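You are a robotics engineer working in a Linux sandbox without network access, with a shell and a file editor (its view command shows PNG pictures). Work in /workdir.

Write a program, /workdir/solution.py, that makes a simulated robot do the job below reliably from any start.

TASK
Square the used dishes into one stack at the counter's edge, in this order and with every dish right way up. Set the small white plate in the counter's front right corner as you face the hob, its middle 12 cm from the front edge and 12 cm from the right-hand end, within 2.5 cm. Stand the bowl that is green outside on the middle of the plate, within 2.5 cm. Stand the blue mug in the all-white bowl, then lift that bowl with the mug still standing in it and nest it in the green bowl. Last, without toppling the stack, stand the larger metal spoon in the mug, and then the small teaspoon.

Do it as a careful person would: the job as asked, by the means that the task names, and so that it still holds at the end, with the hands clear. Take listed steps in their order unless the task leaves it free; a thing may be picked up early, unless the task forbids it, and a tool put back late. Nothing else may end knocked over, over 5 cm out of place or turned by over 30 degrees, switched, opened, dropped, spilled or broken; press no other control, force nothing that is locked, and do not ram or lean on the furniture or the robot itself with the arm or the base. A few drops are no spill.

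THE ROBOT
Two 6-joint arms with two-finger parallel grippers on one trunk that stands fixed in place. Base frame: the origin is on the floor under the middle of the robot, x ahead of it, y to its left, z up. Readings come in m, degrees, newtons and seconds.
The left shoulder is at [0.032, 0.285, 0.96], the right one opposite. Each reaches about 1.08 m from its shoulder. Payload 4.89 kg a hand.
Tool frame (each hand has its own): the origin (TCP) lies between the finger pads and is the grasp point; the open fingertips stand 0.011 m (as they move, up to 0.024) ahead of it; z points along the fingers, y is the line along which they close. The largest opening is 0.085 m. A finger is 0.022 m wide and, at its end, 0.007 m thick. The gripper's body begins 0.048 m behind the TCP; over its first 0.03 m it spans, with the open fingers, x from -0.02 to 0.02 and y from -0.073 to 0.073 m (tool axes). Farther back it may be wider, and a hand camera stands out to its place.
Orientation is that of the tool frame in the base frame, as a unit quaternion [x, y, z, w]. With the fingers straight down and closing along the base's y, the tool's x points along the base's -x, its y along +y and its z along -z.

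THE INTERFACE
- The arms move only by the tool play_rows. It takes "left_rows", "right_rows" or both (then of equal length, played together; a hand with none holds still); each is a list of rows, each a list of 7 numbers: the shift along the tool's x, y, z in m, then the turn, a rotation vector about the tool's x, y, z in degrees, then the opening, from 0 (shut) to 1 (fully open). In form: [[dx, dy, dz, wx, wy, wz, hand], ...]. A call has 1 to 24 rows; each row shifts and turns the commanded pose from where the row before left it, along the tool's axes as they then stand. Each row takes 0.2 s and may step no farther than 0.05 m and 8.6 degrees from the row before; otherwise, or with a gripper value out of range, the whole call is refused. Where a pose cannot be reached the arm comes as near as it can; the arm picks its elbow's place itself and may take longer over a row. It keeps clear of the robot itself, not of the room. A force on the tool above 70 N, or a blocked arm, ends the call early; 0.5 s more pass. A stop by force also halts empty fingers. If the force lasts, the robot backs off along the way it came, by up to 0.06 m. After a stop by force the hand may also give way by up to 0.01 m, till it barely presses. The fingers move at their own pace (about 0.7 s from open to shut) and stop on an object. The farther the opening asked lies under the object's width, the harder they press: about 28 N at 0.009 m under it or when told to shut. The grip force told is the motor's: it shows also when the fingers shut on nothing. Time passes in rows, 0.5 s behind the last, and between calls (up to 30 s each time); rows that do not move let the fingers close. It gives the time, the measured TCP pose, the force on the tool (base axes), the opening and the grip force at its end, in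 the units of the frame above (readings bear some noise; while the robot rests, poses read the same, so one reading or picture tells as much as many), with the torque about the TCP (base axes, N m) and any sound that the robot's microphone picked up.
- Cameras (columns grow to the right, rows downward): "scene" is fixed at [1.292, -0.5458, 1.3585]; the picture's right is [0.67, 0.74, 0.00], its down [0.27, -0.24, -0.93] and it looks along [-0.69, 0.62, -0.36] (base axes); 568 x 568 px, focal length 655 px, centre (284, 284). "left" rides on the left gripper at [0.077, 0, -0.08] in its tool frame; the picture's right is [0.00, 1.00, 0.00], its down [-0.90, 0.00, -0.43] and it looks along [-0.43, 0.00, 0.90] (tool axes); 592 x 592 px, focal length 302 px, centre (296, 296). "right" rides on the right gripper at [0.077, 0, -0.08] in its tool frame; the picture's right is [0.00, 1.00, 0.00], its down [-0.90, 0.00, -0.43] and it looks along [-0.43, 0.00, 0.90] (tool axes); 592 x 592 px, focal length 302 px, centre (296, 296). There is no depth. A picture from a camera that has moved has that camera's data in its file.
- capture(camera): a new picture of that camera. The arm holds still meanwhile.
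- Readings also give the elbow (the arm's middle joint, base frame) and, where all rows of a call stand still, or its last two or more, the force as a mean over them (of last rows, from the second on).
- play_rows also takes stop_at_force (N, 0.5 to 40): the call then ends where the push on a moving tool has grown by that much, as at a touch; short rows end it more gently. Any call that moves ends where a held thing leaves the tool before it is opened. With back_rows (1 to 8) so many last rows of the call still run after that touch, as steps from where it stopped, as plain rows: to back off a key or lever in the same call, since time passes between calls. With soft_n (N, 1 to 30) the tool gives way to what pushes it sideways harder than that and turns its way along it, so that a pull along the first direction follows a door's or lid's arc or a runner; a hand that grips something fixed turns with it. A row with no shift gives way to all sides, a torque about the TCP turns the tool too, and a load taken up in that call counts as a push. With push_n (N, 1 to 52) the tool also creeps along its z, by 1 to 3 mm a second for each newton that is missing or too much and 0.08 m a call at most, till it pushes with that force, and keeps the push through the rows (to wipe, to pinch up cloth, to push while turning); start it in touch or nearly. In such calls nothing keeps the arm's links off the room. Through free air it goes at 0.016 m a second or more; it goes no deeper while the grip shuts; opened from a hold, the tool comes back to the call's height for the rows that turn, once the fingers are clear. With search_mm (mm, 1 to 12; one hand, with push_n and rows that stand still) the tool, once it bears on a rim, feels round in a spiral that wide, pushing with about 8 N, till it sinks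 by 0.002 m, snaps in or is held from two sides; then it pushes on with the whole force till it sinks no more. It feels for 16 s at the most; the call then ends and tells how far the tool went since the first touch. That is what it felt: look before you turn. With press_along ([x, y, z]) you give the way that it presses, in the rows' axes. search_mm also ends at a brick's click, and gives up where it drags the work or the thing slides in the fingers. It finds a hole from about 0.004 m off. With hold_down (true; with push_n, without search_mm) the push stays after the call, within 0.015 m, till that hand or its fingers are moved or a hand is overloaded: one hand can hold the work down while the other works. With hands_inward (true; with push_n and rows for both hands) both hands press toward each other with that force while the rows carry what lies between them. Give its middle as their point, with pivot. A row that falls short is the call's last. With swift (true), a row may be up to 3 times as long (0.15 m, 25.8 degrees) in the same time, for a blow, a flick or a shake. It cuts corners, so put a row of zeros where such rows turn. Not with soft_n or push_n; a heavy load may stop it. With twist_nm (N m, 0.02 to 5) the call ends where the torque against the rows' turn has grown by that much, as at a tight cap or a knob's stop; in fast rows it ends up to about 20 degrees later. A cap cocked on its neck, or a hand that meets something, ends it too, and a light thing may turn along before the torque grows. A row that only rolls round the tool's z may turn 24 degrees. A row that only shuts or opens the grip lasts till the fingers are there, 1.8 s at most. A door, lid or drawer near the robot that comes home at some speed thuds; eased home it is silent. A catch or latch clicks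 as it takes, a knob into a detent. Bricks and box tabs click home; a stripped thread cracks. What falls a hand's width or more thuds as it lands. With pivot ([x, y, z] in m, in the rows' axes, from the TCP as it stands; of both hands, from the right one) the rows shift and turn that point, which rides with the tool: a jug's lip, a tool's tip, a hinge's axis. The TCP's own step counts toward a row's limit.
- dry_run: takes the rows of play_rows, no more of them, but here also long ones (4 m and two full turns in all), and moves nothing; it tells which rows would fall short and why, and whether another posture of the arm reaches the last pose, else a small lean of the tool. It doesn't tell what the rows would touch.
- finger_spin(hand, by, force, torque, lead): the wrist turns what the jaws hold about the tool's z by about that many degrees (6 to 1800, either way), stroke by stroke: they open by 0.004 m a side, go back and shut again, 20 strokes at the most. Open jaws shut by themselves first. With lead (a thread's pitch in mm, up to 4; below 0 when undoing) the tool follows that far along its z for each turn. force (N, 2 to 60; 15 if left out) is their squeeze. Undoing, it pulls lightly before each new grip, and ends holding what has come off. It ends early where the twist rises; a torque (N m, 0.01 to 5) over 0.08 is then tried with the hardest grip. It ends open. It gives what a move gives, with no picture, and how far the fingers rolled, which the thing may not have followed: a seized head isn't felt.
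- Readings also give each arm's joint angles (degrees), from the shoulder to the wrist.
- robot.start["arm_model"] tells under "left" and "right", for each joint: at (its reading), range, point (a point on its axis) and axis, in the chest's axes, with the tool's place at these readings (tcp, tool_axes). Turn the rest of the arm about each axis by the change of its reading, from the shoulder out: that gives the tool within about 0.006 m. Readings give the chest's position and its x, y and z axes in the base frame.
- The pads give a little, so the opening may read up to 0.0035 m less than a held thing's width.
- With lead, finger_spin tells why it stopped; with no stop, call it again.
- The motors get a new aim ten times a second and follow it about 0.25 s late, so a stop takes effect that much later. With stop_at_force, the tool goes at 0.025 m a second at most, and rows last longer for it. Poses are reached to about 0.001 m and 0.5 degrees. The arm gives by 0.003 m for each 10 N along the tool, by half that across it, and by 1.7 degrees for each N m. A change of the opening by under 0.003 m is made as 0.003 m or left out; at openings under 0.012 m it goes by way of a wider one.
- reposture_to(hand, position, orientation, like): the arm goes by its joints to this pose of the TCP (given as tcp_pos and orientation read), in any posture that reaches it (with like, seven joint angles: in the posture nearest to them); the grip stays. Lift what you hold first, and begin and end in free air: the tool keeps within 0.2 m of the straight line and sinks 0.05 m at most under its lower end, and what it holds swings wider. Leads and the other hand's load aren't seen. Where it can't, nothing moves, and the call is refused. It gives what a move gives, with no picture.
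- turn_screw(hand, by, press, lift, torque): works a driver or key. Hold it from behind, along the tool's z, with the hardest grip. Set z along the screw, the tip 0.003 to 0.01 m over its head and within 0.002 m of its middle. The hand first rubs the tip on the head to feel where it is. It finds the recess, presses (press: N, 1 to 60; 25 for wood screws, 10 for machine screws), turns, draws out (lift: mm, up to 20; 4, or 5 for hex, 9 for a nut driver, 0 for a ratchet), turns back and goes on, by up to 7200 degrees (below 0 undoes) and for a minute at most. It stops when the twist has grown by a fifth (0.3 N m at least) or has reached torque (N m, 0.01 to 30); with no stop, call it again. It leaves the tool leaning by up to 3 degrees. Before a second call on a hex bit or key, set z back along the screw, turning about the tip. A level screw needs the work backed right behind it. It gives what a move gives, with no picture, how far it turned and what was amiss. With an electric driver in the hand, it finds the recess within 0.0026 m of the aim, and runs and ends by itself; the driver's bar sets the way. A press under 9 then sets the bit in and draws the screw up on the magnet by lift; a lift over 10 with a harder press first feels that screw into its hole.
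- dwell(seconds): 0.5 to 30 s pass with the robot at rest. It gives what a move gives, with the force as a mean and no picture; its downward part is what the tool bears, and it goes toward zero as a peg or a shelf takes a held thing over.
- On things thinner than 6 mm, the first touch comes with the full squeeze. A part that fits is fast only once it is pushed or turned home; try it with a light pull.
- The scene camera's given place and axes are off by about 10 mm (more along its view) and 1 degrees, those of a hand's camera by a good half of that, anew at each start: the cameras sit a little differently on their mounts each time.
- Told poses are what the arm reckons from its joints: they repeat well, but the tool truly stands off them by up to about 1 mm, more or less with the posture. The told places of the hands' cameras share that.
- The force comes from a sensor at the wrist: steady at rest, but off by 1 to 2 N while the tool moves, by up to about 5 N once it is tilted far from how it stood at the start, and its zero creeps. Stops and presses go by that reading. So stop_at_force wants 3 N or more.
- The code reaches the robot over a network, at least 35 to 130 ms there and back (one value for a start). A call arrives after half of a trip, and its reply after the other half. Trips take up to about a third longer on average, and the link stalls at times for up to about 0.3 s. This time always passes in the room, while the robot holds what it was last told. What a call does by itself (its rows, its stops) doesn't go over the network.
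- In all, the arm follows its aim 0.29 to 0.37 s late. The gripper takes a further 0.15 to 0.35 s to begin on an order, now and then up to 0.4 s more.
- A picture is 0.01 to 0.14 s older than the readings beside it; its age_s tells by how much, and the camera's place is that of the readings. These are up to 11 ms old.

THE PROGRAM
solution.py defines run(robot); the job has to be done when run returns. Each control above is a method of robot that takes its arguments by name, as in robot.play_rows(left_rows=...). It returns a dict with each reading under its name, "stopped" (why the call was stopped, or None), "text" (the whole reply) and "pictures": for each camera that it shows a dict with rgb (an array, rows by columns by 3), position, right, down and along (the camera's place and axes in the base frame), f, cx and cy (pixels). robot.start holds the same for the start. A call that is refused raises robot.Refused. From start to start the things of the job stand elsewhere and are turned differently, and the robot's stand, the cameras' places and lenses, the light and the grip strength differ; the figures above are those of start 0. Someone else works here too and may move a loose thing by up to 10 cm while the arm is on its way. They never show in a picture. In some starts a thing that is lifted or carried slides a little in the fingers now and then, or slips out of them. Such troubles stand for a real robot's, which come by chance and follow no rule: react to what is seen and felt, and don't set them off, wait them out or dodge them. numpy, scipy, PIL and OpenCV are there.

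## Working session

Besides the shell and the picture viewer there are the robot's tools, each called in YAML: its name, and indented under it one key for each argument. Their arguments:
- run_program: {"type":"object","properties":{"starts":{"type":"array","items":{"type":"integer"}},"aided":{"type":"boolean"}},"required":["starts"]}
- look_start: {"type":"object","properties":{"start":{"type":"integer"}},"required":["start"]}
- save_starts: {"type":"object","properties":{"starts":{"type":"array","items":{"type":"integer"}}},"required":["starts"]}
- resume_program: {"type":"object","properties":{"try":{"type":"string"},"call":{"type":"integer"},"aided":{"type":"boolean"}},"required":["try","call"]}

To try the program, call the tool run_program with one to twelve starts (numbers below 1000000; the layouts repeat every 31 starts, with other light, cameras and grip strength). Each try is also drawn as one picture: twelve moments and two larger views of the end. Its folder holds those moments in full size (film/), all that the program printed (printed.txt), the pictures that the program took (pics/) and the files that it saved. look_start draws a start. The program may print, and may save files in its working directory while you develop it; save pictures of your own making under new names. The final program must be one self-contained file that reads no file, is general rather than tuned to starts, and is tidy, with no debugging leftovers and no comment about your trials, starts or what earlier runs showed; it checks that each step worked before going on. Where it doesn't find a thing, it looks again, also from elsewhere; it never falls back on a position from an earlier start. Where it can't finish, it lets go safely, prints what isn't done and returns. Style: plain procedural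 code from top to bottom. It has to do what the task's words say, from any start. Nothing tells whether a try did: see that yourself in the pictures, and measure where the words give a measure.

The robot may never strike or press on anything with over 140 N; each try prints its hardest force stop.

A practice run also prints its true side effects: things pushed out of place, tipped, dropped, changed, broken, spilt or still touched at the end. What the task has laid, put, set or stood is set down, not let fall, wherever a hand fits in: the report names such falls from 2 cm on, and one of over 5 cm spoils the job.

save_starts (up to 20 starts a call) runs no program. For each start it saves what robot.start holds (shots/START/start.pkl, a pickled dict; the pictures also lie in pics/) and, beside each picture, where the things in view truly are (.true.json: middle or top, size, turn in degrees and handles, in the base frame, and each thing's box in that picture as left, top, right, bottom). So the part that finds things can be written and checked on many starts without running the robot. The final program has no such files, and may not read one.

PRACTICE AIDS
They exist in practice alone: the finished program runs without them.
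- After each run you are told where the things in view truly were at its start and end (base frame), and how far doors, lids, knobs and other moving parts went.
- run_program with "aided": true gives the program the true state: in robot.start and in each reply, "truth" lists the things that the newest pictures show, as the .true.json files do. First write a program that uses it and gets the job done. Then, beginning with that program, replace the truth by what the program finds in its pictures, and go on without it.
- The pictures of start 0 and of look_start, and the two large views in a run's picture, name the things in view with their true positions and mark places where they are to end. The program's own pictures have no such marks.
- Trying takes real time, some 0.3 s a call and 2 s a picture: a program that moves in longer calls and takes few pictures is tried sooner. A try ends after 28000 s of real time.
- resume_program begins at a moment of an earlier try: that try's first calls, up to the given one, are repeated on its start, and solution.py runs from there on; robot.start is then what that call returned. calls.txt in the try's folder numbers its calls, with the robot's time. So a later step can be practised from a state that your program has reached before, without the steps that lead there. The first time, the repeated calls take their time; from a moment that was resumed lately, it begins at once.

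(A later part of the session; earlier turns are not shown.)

```bash
cd /workdir && cat src/e_dishes.py
```

```text
# ---------------------------------------------------------------- keeping track of the dishes

def survey(w):
    """Look over the counter with both hands; learn the cameras' mounts, the counter and the dishes."""
    tour = {'right': [(0.50, -0.22, 1.20, 0, 0), (0.56, -0.36, 1.16, 65, 10), (0.66, -0.25, 1.16, 0, -20),
                      (0.62, -0.10, 1.16, -65, 5), (0.72, -0.28, 1.16, 0, 15)],
            'left': [(0.52, 0.18, 1.20, 0, 0), (0.52, 0.36, 1.15, 65, 5), (0.60, 0.48, 1.14, 0, -20),
                     (0.54, 0.58, 1.16, -65, 10), (0.50, 0.45, 1.14, 0, 15)]}
    views = [make_view(hand, w.read['pictures'][hand], w.read[hand + '_grip_width']) for hand in HANDS]
    slide(w, 'left', *rest_pose('left'), step=0.04)
    for shift in (0 * X, 0.05 * UP - 0.08 * X, 0.03 * (X - Y + UP)):
        for hand, stops in tour.items():
            for *place, yaw, pitch in stops:
                slide(w, hand, place + shift, tool(yaw, pitch), step=0.04)
                views.append(look(w, hand))
            slide(w, hand, *rest_pose(hand), step=0.04)
        counter = calibrate(views)
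        corner = counter and find_corner([view for view in views if view.hand == 'right'], counter[0])
        if corner:
            break
    else:
        return False
    (w.top, w.mounts), (w.corner, w.inward, w.along) = counter, corner
    for name in (MUG, GREEN, WHITE, PLATE):
        middle = w.corner + 0.3 * w.inward + 0.5 * w.along + HEIGHT[name] * UP
        spot_dish(w, views[2:], name, middle, 0.7)
    return True


def unhidden(w, view, name, level):
    """The view without what the other dishes hide of a rim at this level, and without the plate's rim."""
    free = view.free.copy()
    for cover, rim in w.rim.items():
        above = min(HEIGHT[cover], rim.middle[2] - level)
        body = np.vstack([ring(cover, depth, 0.003) for depth in np.linspace(0, max(above, 0), 4)])
        pixels = project(view, placed(body, np.r_[rim.middle, np.cross(UP, rim.axis)[:2]]))
        pixels = pixels[(pixels != -99).all(1)].clip(-3000, 3000)
        if cover == name or not len(pixels):
            continue
        outline = cv2.convexHull(pixels.astype(np.int32))
        if above > 0.01:
            cv2.fillConvexPoly(free, outline, 0)
        elif cover == PLATE:
            cv2.polylines(free, [outline], True, 0, 7)
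    return SimpleNamespace(**{**vars(view), 'free': free})


def looks_like(w, views, name, rim):
    """Whether a rim belongs to this dish, by its outer colour or else by where the dishes were."""
    if name == PLATE:
        return True
    share = wall_share(views, name, rim.middle, is_blue if name == MUG else is_green)
    if share is not None:
        return share < 0.25 if name == WHITE else share > 0.35
    return name in w.rim and norm((rim.middle - w.rim[name].middle) * FLAT) < 0.12


def spot_dish(w, views, name, middle=None, span=0.13):
    """Find a dish in the pictures where it was, or else near there; note it and tell whether it was found."""
    known = middle is None
    middle = w.rim[name].middle if known else middle
    views = [unhidden(w, view, name, middle[2]) for view in views]

    def guesses():
        if known:
            yield middle
        if span:
            yield from rim_candidates(views, RADIUS[name], middle[2], middle, span)

    for guess in guesses():
        near = [view for view in views if norm((view.eye - guess) * FLAT) < max(2 * (view.eye - guess)[2], 0.3)]
        rim = fit_rim(near, name, guess, loose=0.003, tilt=4, least=50 if guess is middle else 70)
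        if rim.support > 0.5 and abs(rim.middle[2] - guess[2]) < 0.012 and looks_like(w, near, name, rim):
            if name == MUG:
                stayed = name in w.rim and norm(rim.middle - w.rim[name].middle) < 0.006
                w.mug_views = w.mug_views + near if stayed else near
                w.handle = handle_bearing(w.mug_views, rim.middle, w.handle)
            w.rim[name] = rim
            w.unsure.discard(name)
            return True
    return False


def lookouts(w, last):
    """Places to search: round the last known one from three sides, then all along the counter."""
    row = [w.corner + depth * w.inward + run * w.along
           for depth in (0.15, 0.42) for run in np.arange(0.15, 1.3, 0.22)]
    if last is None:
        return row
    return [last] * 3 + sorted(row, key=lambda place: norm(place - last))


def search_dish(w, name):
    """Look for a dish with an empty hand, from one place after another."""
    last = w.rim[name].middle if name in w.rim else None
    level = w.top + HEIGHT[name]
    used = []
    for place in lookouts(w, last):
        view, yaw = look_at(w, place if place is last else place * FLAT + level * UP, 0.27, 18,
                            used if place is last else ())
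        used.append(yaw)
        if view and (last is not None and spot_dish(w, [view], name, span=0)
                     or BASE_OF.get(name) in w.rim and spot_dish(w, [view], name, seat(w, name), 0.04)
                     or spot_dish(w, [view], name, place * FLAT + level * UP, 0.2)):
            return
    raise Trouble(f'the {name} is nowhere to be seen')


def follow_load(w):
    """Bring the record of the carried dishes up to date with the hand."""
    pos, rot = tcp(w, w.load.hand)
    for name, (middle, axis) in w.load.rims.items():
        w.rim[name] = SimpleNamespace(middle=pos + rot @ middle, axis=rot @ axis)
    if MUG in w.load.rims:
        w.handle = bearing(rot @ w.load.handle)


def note_load(w, hand, name, names):
    """Record how the named dishes sit in the hand, and the room that they need."""
    pos, rot = tcp(w, hand)
    rims = {dish: (rot.T @ (w.rim[dish].middle - pos), rot.T @ w.rim[dish].axis) for dish in names}
    parts = [[*rims[name][0], RADIUS[name], HEIGHT[name] + 0.01 * (name != MUG)]]
    handle = rot.T @ heading(w.handle)
    if name == MUG:
        parts.append([*(rims[name][0] + 0.06 * handle), 0.018, 0.08])
    w.load = SimpleNamespace(hand=hand, name=name, skip=names, rims=rims, handle=handle, parts=np.array(parts))


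def lose_load(w):
    """The load has left the hand: it is to be looked for on the counter below."""
    if w.load.name in RADIUS:
        follow_load(w)
        base = w.rim[w.load.name].middle[2] - HEIGHT[w.load.name]
        for name in w.load.rims:
            w.rim[name] = SimpleNamespace(middle=w.rim[name].middle + (w.top - base) * UP, axis=UP)
        w.unsure.update(w.load.skip)
    else:
        w.spoon_place[w.load.name] = tcp(w, w.load.hand)[0] * FLAT + w.top * UP
    w.load = None


# ---------------------------------------------------------------- moving the dishes

BASE_OF = {GREEN: PLATE, MUG: WHITE, WHITE: GREEN}
# How far a dish's rim stands above that of the dish under it.
RISE = {GREEN: 0.054, MUG: 0.0405, WHITE: 0.025}
# Rim grips: the radius, the fingers' inward tilt and how deep they reach.
RIM_GRIP = {GREEN: (0.0725, 20, 0.02), MUG: (0.0365, 0, 0.028), WHITE: (0.0725, 24, 0.019)}
DISH_OPENING = {PLATE: 0.19, GREEN: 0.32, MUG: 0.3, WHITE: 0.26}


def seat(w, name, handle=0):
    """Where a dish's rim belongs. The mug stands a little off the middle, to leave room for its handle."""
    if name == PLATE:
        return w.corner + 0.12 * (w.inward + w.along) + HEIGHT[PLATE] * UP
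    return w.rim[BASE_OF[name]].middle + RISE[name] * UP - (name == MUG) * 0.0065 * heading(handle)


def in_place(w, name, slack=0.014):
    off = w.rim[name].middle - seat(w, name, w.handle)
    return norm(off * FLAT) < slack + 0.008 * (name == MUG) and abs(off[2]) < 0.009


def dish_grips(w, name):
    """Ways to take a dish: the TCP from the middle of its rim, tool axes, the way in, and a penalty."""
    grips = []
    for angle, side in itertools.product(range(-180, 180, 10), (1, -1)):
        out = heading(angle)
        if name == PLATE:
            rot = tool(angle + 180, 60, 90 * side)
            under = 0.0912 * out + (0.0023 - HEIGHT[PLATE]) * UP
            grips.append((under - rot @ [0, -0.015 * np.sign(rot[2, 1]), FINGERTIP], rot, -0.04 * out, 0))
            continue
        radius, tilt, depth = RIM_GRIP[name]
        from_handle = abs(wrap(angle - w.handle))
        penalty = 0
        if name == MUG and from_handle < 65:
            continue
        if name == WHITE:
            crowding = (w.rim[MUG].middle - w.rim[WHITE].middle) @ out
            penalty = max(crowding, 0) * 120 + 5 * (from_handle < 55)
        for lean in (0, 15, -15, 30, -30) if name == MUG else (0,):
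            rot = tool(angle + 180, tilt, 90 * side) @ turn(Y, lean)
            grips.append((radius * out + (depth - FINGERTIP) * rot[:, 2], rot, 0.045 * rot[:, 2],
                          penalty + abs(lean) / 60))
    return [np.array(column) for column in zip(*grips)]


def shunned(w, name, hand, axes):
    """A penalty for tool axes like those with which this step has come to grief."""
    return sum(0.4 * (np.einsum('ij,nij->n', rot, axes) > 2.85) for *step, rot in w.mishaps if step == [name, hand])


def plan_dish(w, name):
    """The least awkward way to take a dish and to set it on its seat, turned if that helps."""
    offsets, axes, ways, penalty = dish_grips(w, name)
    carried = (WHITE, MUG) if name == WHITE else (name,)
    skip = carried + ((BASE_OF[name],) if name == WHITE else ())
    middle, target = w.rim[name].middle, seat(w, name, w.handle)
    plans = []
    for hand in HANDS:
        cost, angles = strain(w, hand, middle + offsets, axes, carried)
        cost += strain(w, hand, middle + offsets - ways + 0.07 * UP, axes, carried)[0] / 2
        cost += penalty + shunned(w, name, hand, axes)
        for spin in range(-120, 121, 15):
            spun = turn(UP, spin)
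            places = target + offsets @ spun.T
            low, ends = strain(w, hand, places, spun @ axes, skip)
            high = strain(w, hand, places - ways @ spun.T + 0.08 * UP, spun @ axes, skip)[0]
            unwound = np.abs((ends - angles)[:, 5]) < abs(spin) + 110
            total = np.where(unwound, cost + low + high / 2 + abs(spin) / 200, np.inf) + 0.1 * (hand != w.busy)
            plans += [(total[k], hand, spin, k) for k in np.flatnonzero(np.isfinite(total))]
    for _, hand, spin, k in sorted(plans)[:60]:
        spun = turn(UP, spin)
        if route(w, hand, middle + offsets[k], axes[k], target + spun @ offsets[k], spun @ axes[k]) is not None:
            return SimpleNamespace(hand=hand, offset=offsets[k], rot=axes[k], way=ways[k], spin=spin,
                                   carried=carried, opening=DISH_OPENING[name])
    raise Trouble(f'the {name} is out of reach')


def stays_put(w, hand, name):
    """Look at a dish again; tell whether it stands and is turned as it was."""
    middle, handle = w.rim[name].middle, w.handle
    if not spot_dish(w, [look(w, hand)], name):
        w.unsure.add(name)
        return False
    return norm(w.rim[name].middle - middle) < 0.01 and abs(wrap(w.handle - handle)) < 25


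def take_dish(w, name):
    """Approach a dish, looking again on the way, and grip its rim."""
    for _ in range(5):
        if name in w.unsure:
            search_dish(w, name)
        plan = plan_dish(w, name)
        hand = plan.hand
        w.opening[hand], w.attempt = plan.opening, (name, hand, plan.rot)
        travel(w, hand, w.rim[name].middle + plan.offset - plan.way + 0.07 * UP, plan.rot)
        if not stays_put(w, hand, name):
            continue
        if slide(w, hand, w.rim[name].middle + plan.offset - plan.way, plan.rot, 0.005, touch=6):
            raise Trouble(f'something is in the way of the {name}')
        if stays_put(w, hand, name):
            break
    else:
        raise Trouble(f'the {name} does not stay put')
    middle = w.rim[name].middle.copy()
    if abs(middle[2] - w.top - HEIGHT[name]) < 0.005:
        middle[2] = w.top + HEIGHT[name]
    slide(w, hand, middle + plan.offset, plan.rot, 0.005, touch=7)
    if norm(tcp(w, hand)[0] - middle - plan.offset) > 0.004:
        raise Trouble(f'the fingers did not get round the rim of the {name}')
    set_fingers(w, hand, 0)
    if not 0.0015 < w.read[hand + '_grip_width'] < 0.016:
        raise Trouble(f'the fingers missed the rim of the {name}')
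    w.rim[name] = SimpleNamespace(middle=middle, axis=UP)
    note_load(w, hand, name, plan.carried)
    return plan


def gauge_load(w, view):
    """See how the carried dish sits in the fingers now; it may have slid or drooped."""
    follow_load(w)
    hand, name, held = w.load.hand, w.load.name, w.rim[w.load.name]
    pos, rot = tcp(w, hand)
    pinch = pos + (FINGERTIP - 0.01) * rot[:, 2]
    hinge = np.cross(UP, unit((held.middle - pinch) * FLAT))
    view = unhidden(w, view, name, held.middle[2])
    fits = [fit_rim([view], name, pinch + turn(hinge, droop) @ (held.middle - pinch), loose=0.01, tilt=12,
                    axis=turn(hinge, droop) @ held.axis, least=40, pinch=pinch) for droop in (0, 7, 14, 21)]
    rim = max(fits, key=lambda fit: fit.support)
    if rim.support > 0.5 and norm(rim.middle - held.middle) < 0.04:
        sag = turn(np.cross(held.axis, rim.axis), np.degrees(norm(np.cross(held.axis, rim.axis))))
        for dish in w.load.skip:
            w.rim[dish] = SimpleNamespace(middle=rim.middle + sag @ (w.rim[dish].middle - held.middle),
                                          axis=sag @ w.rim[dish].axis)
        note_load(w, hand, name, w.load.skip)


def pose_for(w, rot, middle):
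    """The tool pose near these axes that holds the carried dish level with its rim at a place."""
    offset, axis = w.load.rims[w.load.name]
    tilt = np.cross(rot @ axis, UP)
    if norm(tilt) > 0.035:
        rot = Rotation.from_rotvec(tilt).as_matrix() @ rot
    return middle - rot @ offset, rot


def lower_dish(w, rot, middle):
    """Lower the carried dish till it rests with its rim about at a place; tell whether it got there."""
    hand, name = w.load.hand, w.load.name
    pos, rot = pose_for(w, rot, middle)
    slide(w, hand, pos - (0 if name == PLATE else 0.008) * UP, rot, 0.004, touch=7 if name == WHITE else 5)
    follow_load(w)
    return tcp(w, hand)[0][2] - pos[2] < 0.01


def let_go(w, way, opening):
    hand = w.load.hand
    follow_load(w)
    w.unsure.update(w.load.skip)
    w.load = None
    set_fingers(w, hand, opening)
    slide(w, hand, tcp(w, hand)[0] - way)
    slide(w, hand, tcp(w, hand)[0] + 0.08 * UP, step=0.03)


def carry_over_seat(w, name, rot):
    """Carry a dish to just above its seat, checking the grip and the dish below; give the seat or None."""
    hand = w.load.hand
    if name == PLATE:
        travel(w, hand, *pose_for(w, rot, seat(w, name) + 0.035 * UP))
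        return seat(w, name)
    base, handle = BASE_OF[name], bearing(rot @ w.load.handle)
    for _ in range(4):
        above = seat(w, name, handle) * FLAT + (w.rim[base].middle[2] + HEIGHT[name] + 0.026) * UP
        if norm(above - w.rim[name].middle) < 0.03:
            slide(w, hand, *pose_for(w, rot, above), step=0.006)
        else:
            travel(w, hand, *pose_for(w, rot, above))
        view = look(w, hand)
        gauge_load(w, view)
        if not spot_dish(w, [view], base):
            w.unsure.add(base)
            return None
        if base != WHITE and not in_place(w, base, 0.022):
            return None
        if norm((w.rim[name].middle - seat(w, name, handle)) * FLAT) < 0.004 and w.rim[name].axis[2] > 0.998:
            break
    return seat(w, name, handle)


def stack_dish(w, name):
    """Take a dish, set it on its seat and see where it has come to stand."""
    plan = take_dish(w, name)
    hand, spun = plan.hand, turn(UP, plan.spin)
    w.home = (w.rim[name].middle, plan)
    slide(w, hand, tcp(w, hand)[0] + 0.025 * UP, step=0.008)
    for _ in range(3):
        middle = carry_over_seat(w, name, spun @ plan.rot)
        if middle is None:
            break
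        if lower_dish(w, spun @ plan.rot, middle):
            let_go(w, spun @ plan.way, plan.opening)
            view = look(w, hand)
            for dish in reversed(plan.carried):
                spot_dish(w, [view], dish, span=0.05)
            return
    raise Trouble(f'the {name} did not go onto its seat')
```

```bash
cd /workdir && cat src/f_stand.py; cat dev/wrap.py; cat dev/mk.sh; cat dev/ed.py
```

```text
# ---------------------------------------------------------------- standing the spoons in the mug

# How far from the end of its handle a spoon is gripped.
SPOON_GRIP = {SPOON: 0.075, TEASPOON: 0.052}
SPOON_OPENING = 0.3
MUG_DEPTH = 0.088


def is_spoon(w, views, name, fit, least):
    """Whether a fit is good enough, lies on the counter clear of the stack, and is as grey as steel."""
    spine = fit.end + (SPOON_SHAPE * [1, 0, 1] * LENGTH[name]) @ turn(UP, fit.yaw).T
    middle = fit.end + LENGTH[name] / 2 * heading(fit.yaw)
    colours = np.vstack([sample(view.rgb, project(view, spine[None]))[seen(view, project(view, spine[None]))]
                         for view in views])
    return (fit.score > least and len(colours) > 0 and np.median(np.ptp(colours, axis=1) / (colours.max(1) + 20)) < 0.3
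            and (middle - w.corner) @ w.inward > 0 and (middle - w.corner) @ w.along > 0
            and norm((middle - w.rim[PLATE].middle) * FLAT) > RADIUS[PLATE])


def search_spoon(w, name):
    """Look for a spoon from one place after another, and confirm it from close by."""
    last, used = w.spoon_place.get(name), []
    places = lookouts(w, last)
    if last is None:
        places.sort(key=lambda place: norm(place - w.corner - 0.9 * w.along))
    for place in places:
        w.opening = dict.fromkeys(HANDS, 1.0)
        view, yaw = look_at(w, place, 0.3, 0, used if place is last else ())
        used.append(yaw)
        fit = view and spot_spoon([view], name, place, 0.2)
        if not fit or not is_spoon(w, [view], name, fit, 0.45):
            continue
        middle = fit.end + LENGTH[name] / 2 * heading(fit.yaw)
        view = look_at(w, middle, 0.25, 5, [yaw])[0]
        fit = view and spot_spoon([view], name, middle, 0.12)
        if fit and is_spoon(w, [view], name, fit, 0.52):
            return fit
    return None


def spoon_grip(w, name, fit, slant, skew):
    """The tool pose that straddles a lying spoon's handle, leaning back by slant, a fingertip's corner on the counter."""
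    rot = tool(fit.yaw + 180 + skew, -slant)
    place = fit.end + (SPOON_GRIP[name] - 0.003) * heading(fit.yaw)
    return place - rot @ np.array([-0.011, 0, FINGERTIP]), rot


def plan_spoon(w, name, fit):
    options = list(itertools.product((35, 25, 15), (0, 8, -8)))
    pos, rot = (np.array(part) for part in zip(*(spoon_grip(w, name, fit, *option) for option in options)))
    penalty = np.array([(35 - slant) / 10 + abs(skew) / 8 for slant, skew in options])
    plans = []
    for hand in HANDS:
        cost = strain(w, hand, pos, rot)[0] + strain(w, hand, pos + 0.1 * UP, rot)[0] / 2
        cost += penalty + shunned(w, name, hand, rot)
        plans.append((cost.min() + 0.3 * (hand != w.busy), hand, options[cost.argmin()]))
    if np.isinf(min(plans)[0]):
        raise Trouble(f'the {name} is out of reach')
    return min(plans)[1:]


def note_spoon(w, hand, name, end, axes):
    """Record how a spoon sits in the hand: the end of its handle and its axes, in tool axes."""
    spine = end + (SPOON_SHAPE[[0, 6, 13, -1]] * [1, 0, 1] * LENGTH[name]) @ axes.T
    sizes = np.array([[0.008, 0.004], [0.008, 0.004], [0.02, 0.016], [0.01, 0.004]])
    w.load = SimpleNamespace(hand=hand, name=name, skip=(name,), end=end, axes=axes, tip=spine[-1],
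                             parts=np.hstack([spine, sizes]))


def take_spoon(w, name, fit):
    """Approach a spoon, looking at it again on the way down, and grip its handle."""
    for _ in range(6):
        if fit is None:
            raise Trouble(f'the {name} is nowhere to be seen')
        hand, option = plan_spoon(w, name, fit)
        w.opening[hand], w.attempt = SPOON_OPENING, (name, hand, spoon_grip(w, name, fit, *option)[1])
        for height in (0.1, 0.025):
            pos, rot = spoon_grip(w, name, fit, *option)
            if height > 0.05:
                travel(w, hand, pos + height * UP, rot)
            else:
                slide(w, hand, pos + height * UP, rot)
            view, before = look(w, hand), fit
            w.spoon_place[name] = fit.end + LENGTH[name] / 2 * heading(fit.yaw)
            fit = fit_spoon([view], name, fit.end, fit.yaw, 0.004)
            if not is_spoon(w, [view], name, fit, 0.45) or norm(fit.end - before.end) > 0.008:
                fit = search_spoon(w, name)
                break
        else:
            break
    else:
        raise Trouble(f'the {name} does not stay put')
    pos, rot = spoon_grip(w, name, fit, *option)
    slide(w, hand, pos + 0.008 * UP, rot, 0.005, touch=4)
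    slide(w, hand, pos - 0.005 * UP, rot, 0.002, touch=3)
    if tcp(w, hand)[0][2] - pos[2] > 0.004:
        raise Trouble(f'the fingers did not get down beside the {name}')
    w.home = tcp(w, hand)
    set_fingers(w, hand, 0)
    if not 0.0015 < w.read[hand + '_grip_width'] < 0.016:
        raise Trouble(f'the fingers missed the {name}')
    axes = tool(180, -option[0]).T
    note_spoon(w, hand, name, np.array([-0.011, 0, FINGERTIP]) - (SPOON_GRIP[name] - 0.003) * axes[:, 0], axes)


def gauge_spoon(w, view):
    """See how far the held spoon has slid along and swung about the pinch."""
    load = w.load
    pos, rot = tcp(w, load.hand)
    points, normals, _ = spoon_outline(load.name)
    pinch = np.array([-0.003, 0, 0.015])
    options = list(itertools.product(np.arange(-0.024, 0.0241, 0.001), np.arange(-30, 30.1, 0.5)))
    slid, swung = np.array(options).T
    swings = Rotation.from_rotvec(np.radians(swung)[:, None] * Y).as_matrix()
    ends = pinch + np.einsum('nij,nj->ni', swings, load.end - pinch + slid[:, None] * load.axes[:, 0])
    axes = (rot @ swings @ load.axes).transpose(0, 2, 1)
    outer = points[:, 0] > 0.55 * LENGTH[load.name]
    contrast = outline_contrast(view, (pos + ends @ rot.T)[:, None] + points[outer] @ axes, normals[outer] @ axes)[0]
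    score = contrast.mean(1) - np.abs(swung) / 400 - np.abs(slid) * 2
    best = score.argmax()
    note_spoon(w, load.hand, load.name, ends[best], swings[best] @ load.axes)


def upright_pose(w, yaw, sway):
    """The tool pose that holds the spoon on the mug's floor, leaning away from the hand towards yaw + sway."""
    shaft = w.load.tip - np.array([-0.003, 0, 0.015])
    lean = heading(yaw + sway)
    rot = turn(np.cross(UP, lean), 12) @ tool(yaw, np.degrees(np.arctan2(shaft[0], shaft[2])))
    mug = w.rim[MUG]
    return mug.middle - MUG_DEPTH * mug.axis - 0.01 * lean - rot @ w.load.tip, rot


def plan_upright(w):
    """From which side to bring the held spoon to the mug: clear of its handle and of a spoon in it."""
    hand = w.load.hand
    options = list(itertools.product(range(-180, 180, 10), (35, -35)))
    pos, rot = (np.array(part) for part in zip(*(upright_pose(w, *option) for option in options)))
    stations = (pos + (MUG_DEPTH + 0.025) * UP, pos - 0.08 * rot[..., 2])
    cost = strain(w, hand, pos, rot, RADIUS)[0] + sum(strain(w, hand, at, rot, RADIUS)[0] for at in stations) / 2
    for k, (yaw, sway) in enumerate(options):
        cost[k] += 3 * (abs(wrap(yaw + 180 - w.handle)) < 45)
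        for lean in w.standing.values():
            cost[k] += np.clip(abs(wrap(lean - yaw + 1.3 * sway)) / 45, 0, 3) ** 2
    if np.isinf(cost.min()):
        raise Trouble('the mug is out of reach')
    return options[cost.argmin()]


def handles_in_mug(w, wanted):
    """Look into the mug, from another side if too few spoons show; give the headings of their handles."""
    w.opening = dict.fromkeys(HANDS, 1.0)
    used, found = [], []
    for pitch in (8, 20, -4):
        view, yaw = look_at(w, w.rim[MUG].middle, 0.26, pitch, used)
        used.append(yaw)
        if view and spot_dish(w, [view], MUG, span=0.04):
            found = spoon_handles(view, w.rim[MUG].middle)
            if len(found) >= wanted:
                for dish in (WHITE, PLATE):
                    spot_dish(w, [view], dish, span=0)
                break
    return found


def stand_spoon(w, name):
    """Take a spoon, stand it head down in the mug and see that it stands there."""
    fit = search_spoon(w, name)
    if fit is None and name in w.doubted:
        print(f'The {name} is not on the counter, so it stands hidden in the mug.')
        w.standing[name] = 0
        return
    take_spoon(w, name, fit)
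    hand = w.load.hand
    slide(w, hand, tcp(w, hand)[0] + 0.025 * UP, step=0.008)
    option = plan_upright(w)
    above = (MUG_DEPTH + 0.025) * UP
    pos, rot = upright_pose(w, *option)
    travel(w, hand, pos + above, rot)
    for _ in range(3):
        view = look(w, hand)
        gauge_spoon(w, view)
        spot_dish(w, [view], MUG, span=0)
        pos, rot = upright_pose(w, *option)
        mouth = w.rim[MUG].middle + 0.015 * UP - rot @ w.load.tip
        slide(w, hand, mouth + 0.01 * UP, rot, 0.008)
        if not slide(w, hand, mouth - 0.05 * UP, rot, 0.005, touch=3):
            slide(w, hand, pos - 0.008 * UP, rot, 0.003, touch=3)
        if tcp(w, hand)[0][2] - pos[2] < 0.035:
            break
        slide(w, hand, mouth + 0.01 * UP, rot, 0.008)
    else:
        raise Trouble(f'the {name} does not go into the mug')
    w.load = None
    w.spoon_place[name] = w.rim[MUG].middle * FLAT + w.top * UP
    set_fingers(w, hand, 0.25)
    back_off(w, hand, 0.09)
    w.standing[name] = sum(option)
    found = handles_in_mug(w, len(w.standing))
    if len(found) < len(w.standing):
        del w.standing[name]
        w.doubted.add(name)
        raise Trouble(f'the {name} is not seen in the mug')
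    w.standing[name] = min(found, key=lambda lean: abs(wrap(lean - sum(option))))


# ---------------------------------------------------------------- the job

STEPS = {PLATE: 'the plate in the corner', GREEN: 'the green bowl on the plate', MUG: 'the mug in the white bowl',
         WHITE: 'the white bowl in the green bowl', SPOON: 'the large spoon in the mug',
         TEASPOON: 'the teaspoon in the mug'}


def bearers(w):
    """The dishes on which the next one stands."""
    return {base for name, base in BASE_OF.items() if in_place(w, name, 0.022)}


def open_steps(w):
    """The steps that are not done, in their order. A dish that already bears another is given more slack."""
    if len(w.rim) < len(RADIUS):
        return list(STEPS)
    done = {name for name in RADIUS if in_place(w, name, 0.022 if name in bearers(w) else 0.014)} - w.unsure
    return [name for name in STEPS if name not in done and name not in w.standing]


def set_back(w):
    """Set down what a hand still holds where it was taken from, and free the hand."""
    hand = w.busy
    if w.load and w.load.name in RADIUS:
        middle, plan = w.home
        travel(w, hand, *pose_for(w, plan.rot, middle + 0.03 * UP))
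        lower_dish(w, plan.rot, middle)
        let_go(w, plan.way, plan.opening)
    elif hand:
        if w.load:
            pos, rot = w.home
            travel(w, hand, pos + 0.03 * UP, rot)
            slide(w, hand, pos, rot, 0.003, touch=3)
            w.load = None
        set_fingers(w, hand, max(w.opening[hand], 0.22))
        back_off(w, hand)


def set_down(w):
    """Lower what a hand still holds straight down till it rests, and let it go."""
    if w.load:
        hand, pos = w.load.hand, tcp(w, w.load.hand)[0]
        slide(w, hand, pos * FLAT + (w.top + 0.02) * UP, step=0.005, touch=4)
        w.load = None
        set_fingers(w, hand, 0.25)
        back_off(w, hand)


def work(w):
    """Do the open steps in their order, and after a mishap begin afresh with the first that is open."""
    shaken = False
    for _ in range(len(STEPS) + 14):
        try:
            if shaken:
                set_back(w)
            shaken = False
            for dish in [dish for dish in (MUG, WHITE, GREEN, PLATE) if dish in w.unsure]:
                search_dish(w, dish)
            if not open_steps(w):
                return
            name = open_steps(w)[0]
            if name not in RADIUS:
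                stand_spoon(w, name)
            elif w.standing or name != WHITE and name in bearers(w):
                print(f'The {name} is out of place, but it cannot be lifted with what stands on it.')
                return
            else:
                stack_dish(w, name)
        except (Trouble, w.robot.Refused) as trouble:
            print(f'Trying again: {trouble}.')
            w.mishaps.append(w.attempt)
            shaken = True


def run(robot):
    w = SimpleNamespace(
        robot=robot, read=robot.start, opening=dict.fromkeys(HANDS, 1.0), mounts=dict.fromkeys(HANDS, np.zeros(6)),
        busy=None, load=None, home=None, attempt=(None, None, None), mishaps=[],
        rim={}, unsure=set(RADIUS), handle=0, mug_views=[], spoon_place={}, standing={}, doubted=set())
    if survey(w):
        work(w)
        for finish in (set_down, rest):
            try:
                finish(w)
            except (Trouble, robot.Refused) as trouble:
                print(f'While finishing: {trouble}.')
    else:
        print("The counter's corner is not to be seen.")
    if open_steps(w):
        print('Not done: ' + '; '.join(STEPS[name] for name in open_steps(w)) + '.')
    else:
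        print('The stack stands in the corner with both spoons in the mug.')


# ======== development logging
import pickle as _pk, time as _time, traceback as _tb, builtins as _bi
_L=open('log.txt','w'); _T={}; _P={}; _REC=[]; _W=[]; _t0=_time.time()
np.set_printoptions(precision=1,suppress=True,linewidth=200)
_N={PLATE:'side plate',GREEN:'scrap bowl',WHITE:'cereal bowl',MUG:'mug',SPOON:'spoon',TEASPOON:'teaspoon'}
_calls=[0]
def _log(*a): _bi.print('[%d]'%_calls[0],*a,file=_L,flush=True)
def print(*a): _log('PRINT',*a); _bi.print(*a)
def _true(n):
    t=_T.get(_N[n])
    if t is None: return None
    c=np.array(t['centre'],float)
    if n==MUG: c=c-0.019*heading(t['yaw'])
    if n in RADIUS: c[2]+=HEIGHT[n]/2
    return c
def _tt(n):
    t=_T.get(_N[n]); return '' if t is None else f"T(yaw {t['yaw']:.0f} tilt {t['tilt']})"
class _Robot:
    def __init__(s,r): s.r=r; s.start=r.start; s.Refused=r.Refused
    def play_rows(s,**k):
        x=s.r.play_rows(**k); _calls[0]+=1; h='left' if 'left_rows' in k else 'right'
        if x['stopped'] or 'stop_at_force' in k or k[h+'_rows'][0][:6]==[0]*6 or (_W and _W[0].load):
            _log('   .',h,'n%d'%len(k[h+'_rows']),x[h+'_tcp_pos'],'F',x[h+'_wrist_force'],'w',x[h+'_grip_width'],'gf',x[h+'_gripper_force'],(x['stopped'] or '')[8:90].replace('the force on the tool changed by as much as was asked','TOUCH'))
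        return x
    def capture(s,**k):
        x=s.r.capture(**k); _calls[0]+=1
        _T.clear(); _T.update({t['name']:t for t in x.get('truth',[])})
        for n,t in _T.items():
            if n in _P and norm(np.array(t['centre'])-_P[n])>0.012 and n in _N.values() and not (_W[0].load and n in [_N[q] for q in _W[0].load.skip]): _log('MOVED',n,_P[n]*1000,'->',np.array(t['centre'])*1000,'tilt',t.get('tilt'))
            if 'centre' in t: _P[n]=np.array(t['centre'])
        w=_W[0]; h=k['camera']
        _REC.append(dict(call=_calls[0],hand=h,pic={a:b for a,b in x['pictures'][h].items() if a!='rgb'},truth=dict(_T),read={a:b for a,b in w.read.items() if a.startswith(h)},
            w=_pk.loads(_pk.dumps({a:b for a,b in vars(w).items() if a not in('robot','read','mug_views','before')}))))
        return x
def _hook(name,after):
    f=globals()[name]
    def g(*a,**k):
        r=f(*a,**k)
        try: after(r,*a,**k)
        except Exception: _log('hookerr',_tb.format_exc()[-300:])
        return r
    globals()[name]=g
def _err(n,m):
    c=_true(n); return '' if c is None else 'err'+str((m-c)*1000)
def _tilt(a): return round(float(np.degrees(np.arccos(min(1,a[2])))),1)
_F=[]
_hook('fit_rim',lambda r,*a,**k:_F.append(round(float(r.support),2)))
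def _sd(r,w,views,name,*a,**k):
    rim=w.rim.get(name); _log('spot',name,r,'sup',_F[:],*((rim.middle*1000,'tilt',_tilt(rim.axis),_err(name,rim.middle),_tt(name)) if rim else ()),'handle %.0f'%w.handle if name==MUG else ''); _F.clear()
_hook('spot_dish',_sd)
def _gl(r,w,v):
    n=w.load.name; _log('gauge',n,'sup',_F[:],w.load.rims[n][0]*1000,'tilt',_tilt(w.rim[n].axis),_err(n,w.rim[n].middle),_tt(n)); _F.clear()
_hook('gauge_load',_gl)
_hook('plan_dish',lambda r,w,n:_log('PLAN',n,r.hand,'az %.0f'%bearing(r.offset),'z',r.rot[:,2]*10,'spin',r.spin))
_hook('plan_spoon',lambda r,w,n,f:_log('PLAN',n,r))
_hook('plan_upright',lambda r,w:_log('PLAN upright',r))
_hook('calibrate',lambda r,v:_log('calib',r and (r[0],r[1]['left']*1000,r[1]['right']*1000)))
_hook('find_corner',lambda r,*a:_log('corner',r and (r[0]*1000,bearing(r[1]))))
def _is(r,w,views,n,f,least):
    c=_true(n); _log('spoon',n,r,'score %.2f'%f.score,f.end*1000,'yaw %.0f'%f.yaw,'' if c is None else (f.end+LENGTH[n]/2*heading(f.yaw)-c)[:2]*1000,_tt(n))
_hook('is_spoon',_is)
def _gs(r,w,v):
    p,R=tcp(w,w.load.hand); c=_true(w.load.name); m=w.load.end+w.load.axes@np.array([0.5,0,0.048])*LENGTH[w.load.name]
    _log('gauge',w.load.name,'tip',w.load.tip*1000,'mid',m*1000,'true',None if c is None else R.T@(c-p)*1000,_tt(w.load.name))
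_hook('gauge_spoon',_gs)
_hook('spoon_handles',lambda r,*a:_log('handles',[int(x) for x in r],_tt(SPOON),_tt(TEASPOON),_tt(MUG)))
def _ro(r,w,hand,p0,r0,pos,rot):
    if r is None: _log('route none',hand,pos*1000)
    elif w.load: _log('route',hand,'zmax %.3f'%r[0][:,2].max(),'zmed %.3f'%np.median(r[0][:,2]),'n',len(r[0]))
_hook('route',_ro)
_s0=survey
def survey(w):
    _W.append(w)
    if '_RESUME' not in globals(): return _s0(w)
    import base64
    vars(w).update(_pk.loads(base64.b64decode(_RESUME))); _calls[0]=_RCALL
    w.read=w.robot.r.play_rows(left_rows=[[0]*6+[w.opening['left']]]); _calls[0]+=1; return True
_run=run
def run(robot):
    try: _run(_Robot(robot))
    except Exception:
        _log(_tb.format_exc()); raise
    finally:
        _log('real time %.0f'%(_time.time()-_t0)); _pk.dump(_REC,open('rec.pkl','wb'))
#!/bin/sh
cd /workdir
if [ "$1" = final ]; then cat src/*.py > solution.py; else cat src/*.py dev/wrap.py > solution.py; fi
python3 -c "import ast;ast.parse(open('solution.py').read())"; wc -l solution.py; date
def sub(p,*pairs):
    s=open(p).read()
    for a,b in zip(pairs[::2],pairs[1::2]):
        assert s.count(a)==1,(p,s.count(a),a)
        s=s.replace(a,b)
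    open(p,'w').write(s)
def between(p,a,b,new):
    s=open(p).read(); i=s.index(a); j=s.index(b,i) if b else len(s); open(p,'w').write(s[:i]+new+s[j:])
A,B,C,D,E,F=['/workdir/src/'+n+'.py' for n in 'a_head b_vision c_spoons d_motion e_dishes f_stand'.split()]
```

```bash
cd /workdir && ls runs/ && cat runs/018_start6/printed.txt | head -30; grep -n "PLAN\|PRINT\|route none" runs/018_start6/log.txt | head -40; echo ----; cat runs/018_start2/printed.txt | head -30; cat dev/load.py; cat /tmp/lay.py
```

```text
002_start0
003_start4
004_start4
005_start4
006_start4
007_start4
008_start4
009_start0
009_start1
009_start2
009_start4
010_start1
010_start2
010_start3
011_start2
012_start4
013_start11
013_start14
013_start15
013_start17
013_start18
013_start5
013_start6
013_start7
013_start8
013_start9
014_start0
015_start0
016_start0
016_start3
017_start0
018_start1
018_start2
018_start4
018_start5
018_start6
018_start7
019_start2
Trying again: the right arm fell short.
Trying again: the right arm fell short.
Trying again: the right arm fell short.
Trying again: the right arm fell short.
Trying again: the right arm fell short.
Trying again: the right arm fell short.
Trying again: the right arm fell short.
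Trying again: the right arm fell short.
Trying again: the right arm fell short.
Trying again: the right arm fell short.
Trying again: the right arm fell short.
Trying again: the right arm fell short.
Trying again: the right arm fell short.
Trying again: the right arm fell short.
Trying again: the right arm fell short.
Trying again: the right arm fell short.
Trying again: the right arm fell short.
Trying again: the right arm fell short.
Not done: the mug in the white bowl; the white bowl in the green bowl; the large spoon in the mug; the teaspoon in the mug.
26:[40] PLAN plate right az -70 z [-3.   8.1 -5. ] spin 0
39:[53] PLAN green bowl right az -140 z [ 2.6  2.2 -9.4] spin 0
60:[70] PLAN mug right az 138 z [ 1.7  2.  -9.7] spin 15
79:[86] PRINT Trying again: the right arm fell short.
81:[88] PRINT Trying again: the right arm fell short.
83:[90] PRINT Trying again: the right arm fell short.
85:[92] PRINT Trying again: the right arm fell short.
87:[94] PRINT Trying again: the right arm fell short.
89:[96] PRINT Trying again: the right arm fell short.
91:[98] PRINT Trying again: the right arm fell short.
93:[100] PRINT Trying again: the right arm fell short.
95:[102] PRINT Trying again: the right arm fell short.
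97:[104] PRINT Trying again: the right arm fell short.
99:[106] PRINT Trying again: the right arm fell short.
101:[108] PRINT Trying again: the right arm fell short.
103:[110] PRINT Trying again: the right arm fell short.
105:[112] PRINT Trying again: the right arm fell short.
107:[114] PRINT Trying again: the right arm fell short.
109:[116] PRINT Trying again: the right arm fell short.
111:[118] PRINT Trying again: the right arm fell short.
113:[120] PRINT Trying again: the right arm fell short.
114:[122] PRINT Not done: the mug in the white bowl; the white bowl in the green bowl; the large spoon in the mug; the teaspoon in the mug.
----
Trying again: the mug did not go onto its seat.
Trying again: the mug did not go onto its seat.
Trying again: the mug did not go onto its seat.
Trying again: the teaspoon slipped out of the fingers.
Trying again: the teaspoon slipped out of the fingers.
Trying again: the teaspoon slipped out of the fingers.
Trying again: the right arm has no way to go.
Trying again: the right arm has no way to go.
Trying again: the right arm fell short.
Trying again: the right arm fell short.
Trying again: the right arm fell short.
Trying again: the right arm fell short.
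Trying again: the right arm fell short.
Trying again: the right arm fell short.
Not done: the teaspoon in the mug.
import pickle,glob,numpy as np,sys,time,os
np.set_printoptions(precision=1,suppress=True,linewidth=200)
for f in sorted(glob.glob('/workdir/src/*.py')): exec(compile(open(f).read(),f,'exec'))
def survey_data(k):
    D=pickle.load(open(f'/workdir/runs/013_start{k}/data.pkl','rb'))
    s=pickle.load(open(f'/workdir/shots/{k}/start.pkl','rb'))
    T={}
    for d in D: T.update({t['name']:t for t in d['truth']})
    V=[make_view(d['hand'],d['pic'],0.085) for d in D]
    V0=[make_view(h,s['pictures'][h],0.085) for h in HANDS]
    return V0,V,T
NAMES={PLATE:'side plate',GREEN:'scrap bowl',WHITE:'cereal bowl',MUG:'mug'}
def true_rim(T,n):
    t=T[NAMES[n]]; c=np.array(t['centre'])
    if n==MUG: c=c-0.019*heading(t['yaw'])
    c[2]=t['foot_top_z'][1]; return c
STARTS=[5,6,7,8,9,11,14,15,17,18]
import json,pickle,glob,numpy as np,sys
from scipy.spatial.transform import Rotation as R
np.set_printoptions(precision=3,suppress=True,linewidth=200)
others=set()
for i in range(int(sys.argv[1]),int(sys.argv[2])):
    s=pickle.load(open(f'shots/{i}/start.pkl','rb'))
    T={}
    for c in ['scene','left','right']:
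        for t in json.load(open(f'shots/{i}/pics/000_{c}.true.json'))['things']:
            T[t['name']]=t
    p=s['pictures']['right']; Rm=R.from_quat(s['right_orientation']).as_matrix()
    print('---',i,'chest',s['chest position'][2],np.round(s['chest axes'][0],2), 'sc',s['pictures']['scene']['position'],'f',s['pictures']['left']['f'],p['f'],p['rgb'].shape[:2],'cam',Rm.T@(p['position']-s['right_tcp_pos']),Rm.T@p['along'])
    o=''
    for n in ['counter front strip','side plate','scrap bowl','cereal bowl','mug','spoon','teaspoon']:
        if n in T:
            t=T[n]; c=t.get('centre',t.get('top')); o+=f" {n[:6]} {c[0]:.2f},{c[1]:.2f}/{t.get('yaw',0):.0f}"
            if n[0:3]=='cou': o+=f' z{c[2]}'
            if i and 'size' in t: others.add((n,tuple(t['size'])))
    print(o)
    for n in T:
        if n not in ['counter front strip','side plate','scrap bowl','cereal bowl','mug','spoon','teaspoon']: others.add((n,))
print(others)
```

```bash
cd /workdir && sed -n 58,84p runs/018_start6/log.txt | cut -c1-220; python3 /tmp/lay.py 0 20 2>&1 | grep -v "^---" | cut -c1-200; ls runs/018_start6
```

```text
[70] MOVED scrap bowl [ 571. -328.  990.] -> [ 572. -328.  950.] tilt 0
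[70] spot green bowl True sup [0.99] [ 574.3 -328.   982.8] tilt 0.6 err[ 2.3 -0.  -1.2] T(yaw -105 tilt 0) 
[70] PLAN mug right az 138 z [ 1.7  2.  -9.7] spin 15
[72] MOVED onion slice [979.  65. 928.] -> [977.  65. 941.] tilt 170
[72] spot mug True sup [1.0] [ 948.5 -358.3 1004.5] tilt 1.1 err[ 2.1 -0.5 -0. ] T(yaw -44 tilt 0) handle 316
[73]    . right n15 [0.9143, -0.3431, 1.0432] F [-0.5, 0.0, -1.1] w 0.0266 gf 0.1 
[74] MOVED tomato [1215. -225.  954.] -> [1200. -150.  953.] tilt 0
[74] spot mug True sup [0.98] [ 948.5 -358.1 1005.2] tilt 0.8 err[ 2.2 -0.3  0.7] T(yaw -44 tilt 0) handle 316
[75]    . right n9 [0.9212, -0.3341, 1.0011] F [-0.4, 0.0, -0.3] w 0.0266 gf 0.0 
[76]    . right n3 [0.9213, -0.3342, 1.0011] F [0.2, -0.2, -0.1] w 0.0068 gf 30.9 
[77]    . right n7 [0.921, -0.3337, 1.0262] F [-0.1, 0.0, -3.8] w 0.0068 gf 30.8 
[77] route right zmax 1.101 zmed 1.087 n 58
[78]    . right n24 [0.705, 0.0074, 1.0599] F [0.6, -0.5, -3.6] w 0.0065 gf 31.1 
[79]    . right n20 [0.4889, 0.3507, 1.0944] F [-0.2, -0.5, -3.5] w 0.0065 gf 31.1 
[80] gauge mug sup [0.85, 0.85, 0.48, 0.16] [ -2.5 -35.7  -3.2] tilt 6.9 err[-1.3 -5.8  1.6] T(yaw -21 tilt 7)
[80] spot white bowl True sup [1.0] [527.2 333.3 977.5] tilt 1.0 err[ 0.2  0.3 -0.5] T(yaw -76 tilt 0) 
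[81]    . right n8 [0.4879, 0.3488, 1.0928] F [-0.2, -0.4, -3.1] w 0.0065 gf 30.2 
[82] gauge mug sup [0.82, 0.82, 0.52, 0.17] [ -2.4 -36.1  -3.7] tilt 0.2 err[0.  0.4 2.1] T(yaw -21 tilt 1)
[82] spot white bowl True sup [1.0] [527.6 333.3 977.5] tilt 1.0 err[ 0.6  0.3 -0.5] T(yaw -76 tilt 0) 
[83]    . right n22 [0.4885, 0.3512, 1.015] F [0.2, -0.4, -2.1] w 0.0065 gf 30.6 in row 22 (right hand): TOUCH; the
[84]    . right n3 [0.4887, 0.3512, 1.0151] F [-0.2, -0.5, -0.9] w 0.0259 gf 0.0 
[86] PRINT Trying again: the right arm fell short.
[87]    . right n3 [0.4825, 0.3393, 1.1132] F [-0.8, -0.4, -1.1] w 0.0259 gf 0.1 
[88] PRINT Trying again: the right arm fell short.
[89]    . right n3 [0.4818, 0.3374, 1.1216] F [-0.3, -0.5, -1.2] w 0.0259 gf 0.0 
[90] PRINT Trying again: the right arm fell short.
[91]    . right n3 [0.4798, 0.3348, 1.1289] F [0.0, -0.5, -0.8] w 0.0259 gf 0.1 
 counte 0.58,0.70/-90 z0.91 side p 0.53,-0.02/-172 scrap  0.75,0.15/101 cereal 0.56,0.20/-90 mug 0.89,-0.25/-3 spoon 0.62,0.64/148 teaspo 0.55,0.40/72
 counte 0.54,0.75/-90 z0.91 side p 0.53,-0.08/-7 scrap  0.68,0.27/-166 cereal 0.50,0.16/89 mug 0.76,-0.28/-51 spoon 0.50,0.55/178 teaspo 0.54,0.44/42
 counte 0.54,0.65/-90 z0.91 side p 0.54,-0.07/-90 scrap  0.72,0.15/-176 cereal 0.52,0.15/-90 mug 0.68,-0.40/73 spoon 0.50,0.54/82 teaspo 0.59,0.44/111
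 counte 0.54,0.75/-90 z0.91 side p 0.52,-0.02/78 scrap  0.70,0.19/-90 cereal 0.46,0.21/80 mug 0.78,-0.19/-14 spoon 0.48,0.51/176 teaspo 0.57,0.39/-36
 counte 0.54,0.70/-90 z0.91 side p 0.50,-0.07/-6 scrap  0.70,0.14/-90 cereal 0.53,0.18/-175 mug 0.88,-0.26/-9 spoon 0.51,0.48/178 teaspo 0.47,0.31/13
 counte 0.54,0.65/-90 z0.91 side p 0.54,-0.07/-90 scrap  0.70,0.09/-90 cereal 0.52,0.15/-90 mug 0.71,-0.32/46 spoon 0.59,0.54/141 teaspo 0.66,0.32/-84
 counte 0.58,0.65/-90 z0.91 side p 0.54,-0.11/-171 scrap  0.75,0.15/-103 cereal 0.53,0.33/-76 mug 0.96,-0.37/-44 spoon 0.64,0.52/-152 teaspo 0.69,0.36/-75
 counte 0.54,0.70/-90 z0.91 side p 0.57,-0.12/97 scrap  0.68,0.26/-174 cereal 0.49,0.14/164 mug 0.75,-0.26/103 spoon 0.53,0.53/-112 teaspo 0.45,0.30/-37
 counte 0.54,0.70/-90 z0.91 side p 0.55,-0.15/173 scrap  0.70,0.14/-90 cereal 0.58,0.33/84 mug 0.82,-0.28/-149 spoon 0.51,0.56/12 teaspo 0.47,0.45/178
 counte 0.48,0.75/-90 z0.91 side p 0.44,-0.02/92 scrap  0.65,0.19/-90 cereal 0.47,0.19/14 mug 0.88,-0.26/-76 spoon 0.43,0.65/44 teaspo 0.40,0.43/-20
 counte 0.54,0.70/-90 z0.91 side p 0.56,-0.10/3 scrap  0.70,0.14/-90 cereal 0.52,0.20/-90 mug 0.85,-0.33/-35 spoon 0.58,0.65/-27 teaspo 0.52,0.44/131
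 counte 0.54,0.65/-90 z0.91 side p 0.51,-0.17/86 scrap  0.70,0.09/-90 cereal 0.49,0.11/19 mug 0.70,-0.32/-101 spoon 0.57,0.55/-138 teaspo 0.51,0.31/80
 counte 0.54,0.75/-90 z0.91 side p 0.51,-0.06/-6 scrap  0.70,0.25/-108 cereal 0.49,0.18/-90 mug 0.80,-0.25/-46 spoon 0.51,0.57/-131 teaspo 0.54,0.39/-90
 counte 0.54,0.70/-90 z0.91 side p 0.56,-0.14/-175 scrap  0.70,0.14/-90 cereal 0.49,0.15/-36 mug 0.84,-0.36/-159 spoon 0.55,0.53/49 teaspo 0.47,0.37/158
 counte 0.58,0.75/-90 z0.91 side p 0.53,-0.00/95 scrap  0.77,0.26/92 cereal 0.52,0.21/-78 mug 0.76,-0.29/-86 spoon 0.56,0.65/138 teaspo 0.50,0.49/166
 counte 0.54,0.70/-90 z0.91 side p 0.52,-0.05/2 scrap  0.69,0.21/-3 cereal 0.52,0.20/-90 mug 0.70,-0.23/178 spoon 0.54,0.60/-116 teaspo 0.51,0.34/9
 side p 0.50,-0.10/79 scrap  0.69,0.18/-94 cereal 0.52,0.20/-90 mug 0.72,-0.23/164 spoon 0.63,0.50/-67 teaspo 0.52,0.31/5
 counte 0.54,0.70/-90 z0.91 side p 0.53,-0.06/97 scrap  0.69,0.17/90 cereal 0.52,0.20/-90 mug 0.91,-0.29/-17 spoon 0.46,0.48/-84 teaspo 0.65,0.46/88
 counte 0.54,0.70/-90 z0.91 side p 0.54,-0.02/-90 scrap  0.70,0.14/-90 cereal 0.52,0.20/-90 mug 0.84,-0.33/-39 spoon 0.57,0.50/36 teaspo 0.41,0.46/92
 counte 0.54,0.70/-90 z0.91 side p 0.54,-0.02/-90 scrap  0.70,0.14/-90 cereal 0.52,0.20/-90 mug 0.73,-0.33/176 spoon 0.45,0.58/-83 teaspo 0.66,0.52/78
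{('front right knob',), ('spoon', (0.189, 0.039, 0.018)), ('scrap bowl', (0.15, 0.148, 0.068)), ('mug', (0.116, 0.078, 0.095)), ('cereal bowl', (0.15, 0.148, 0.068)), ('back right knob',), ('counter f
calls.txt
film
film.png
log.txt
pics
printed.txt
rec.pkl
solution.py
```

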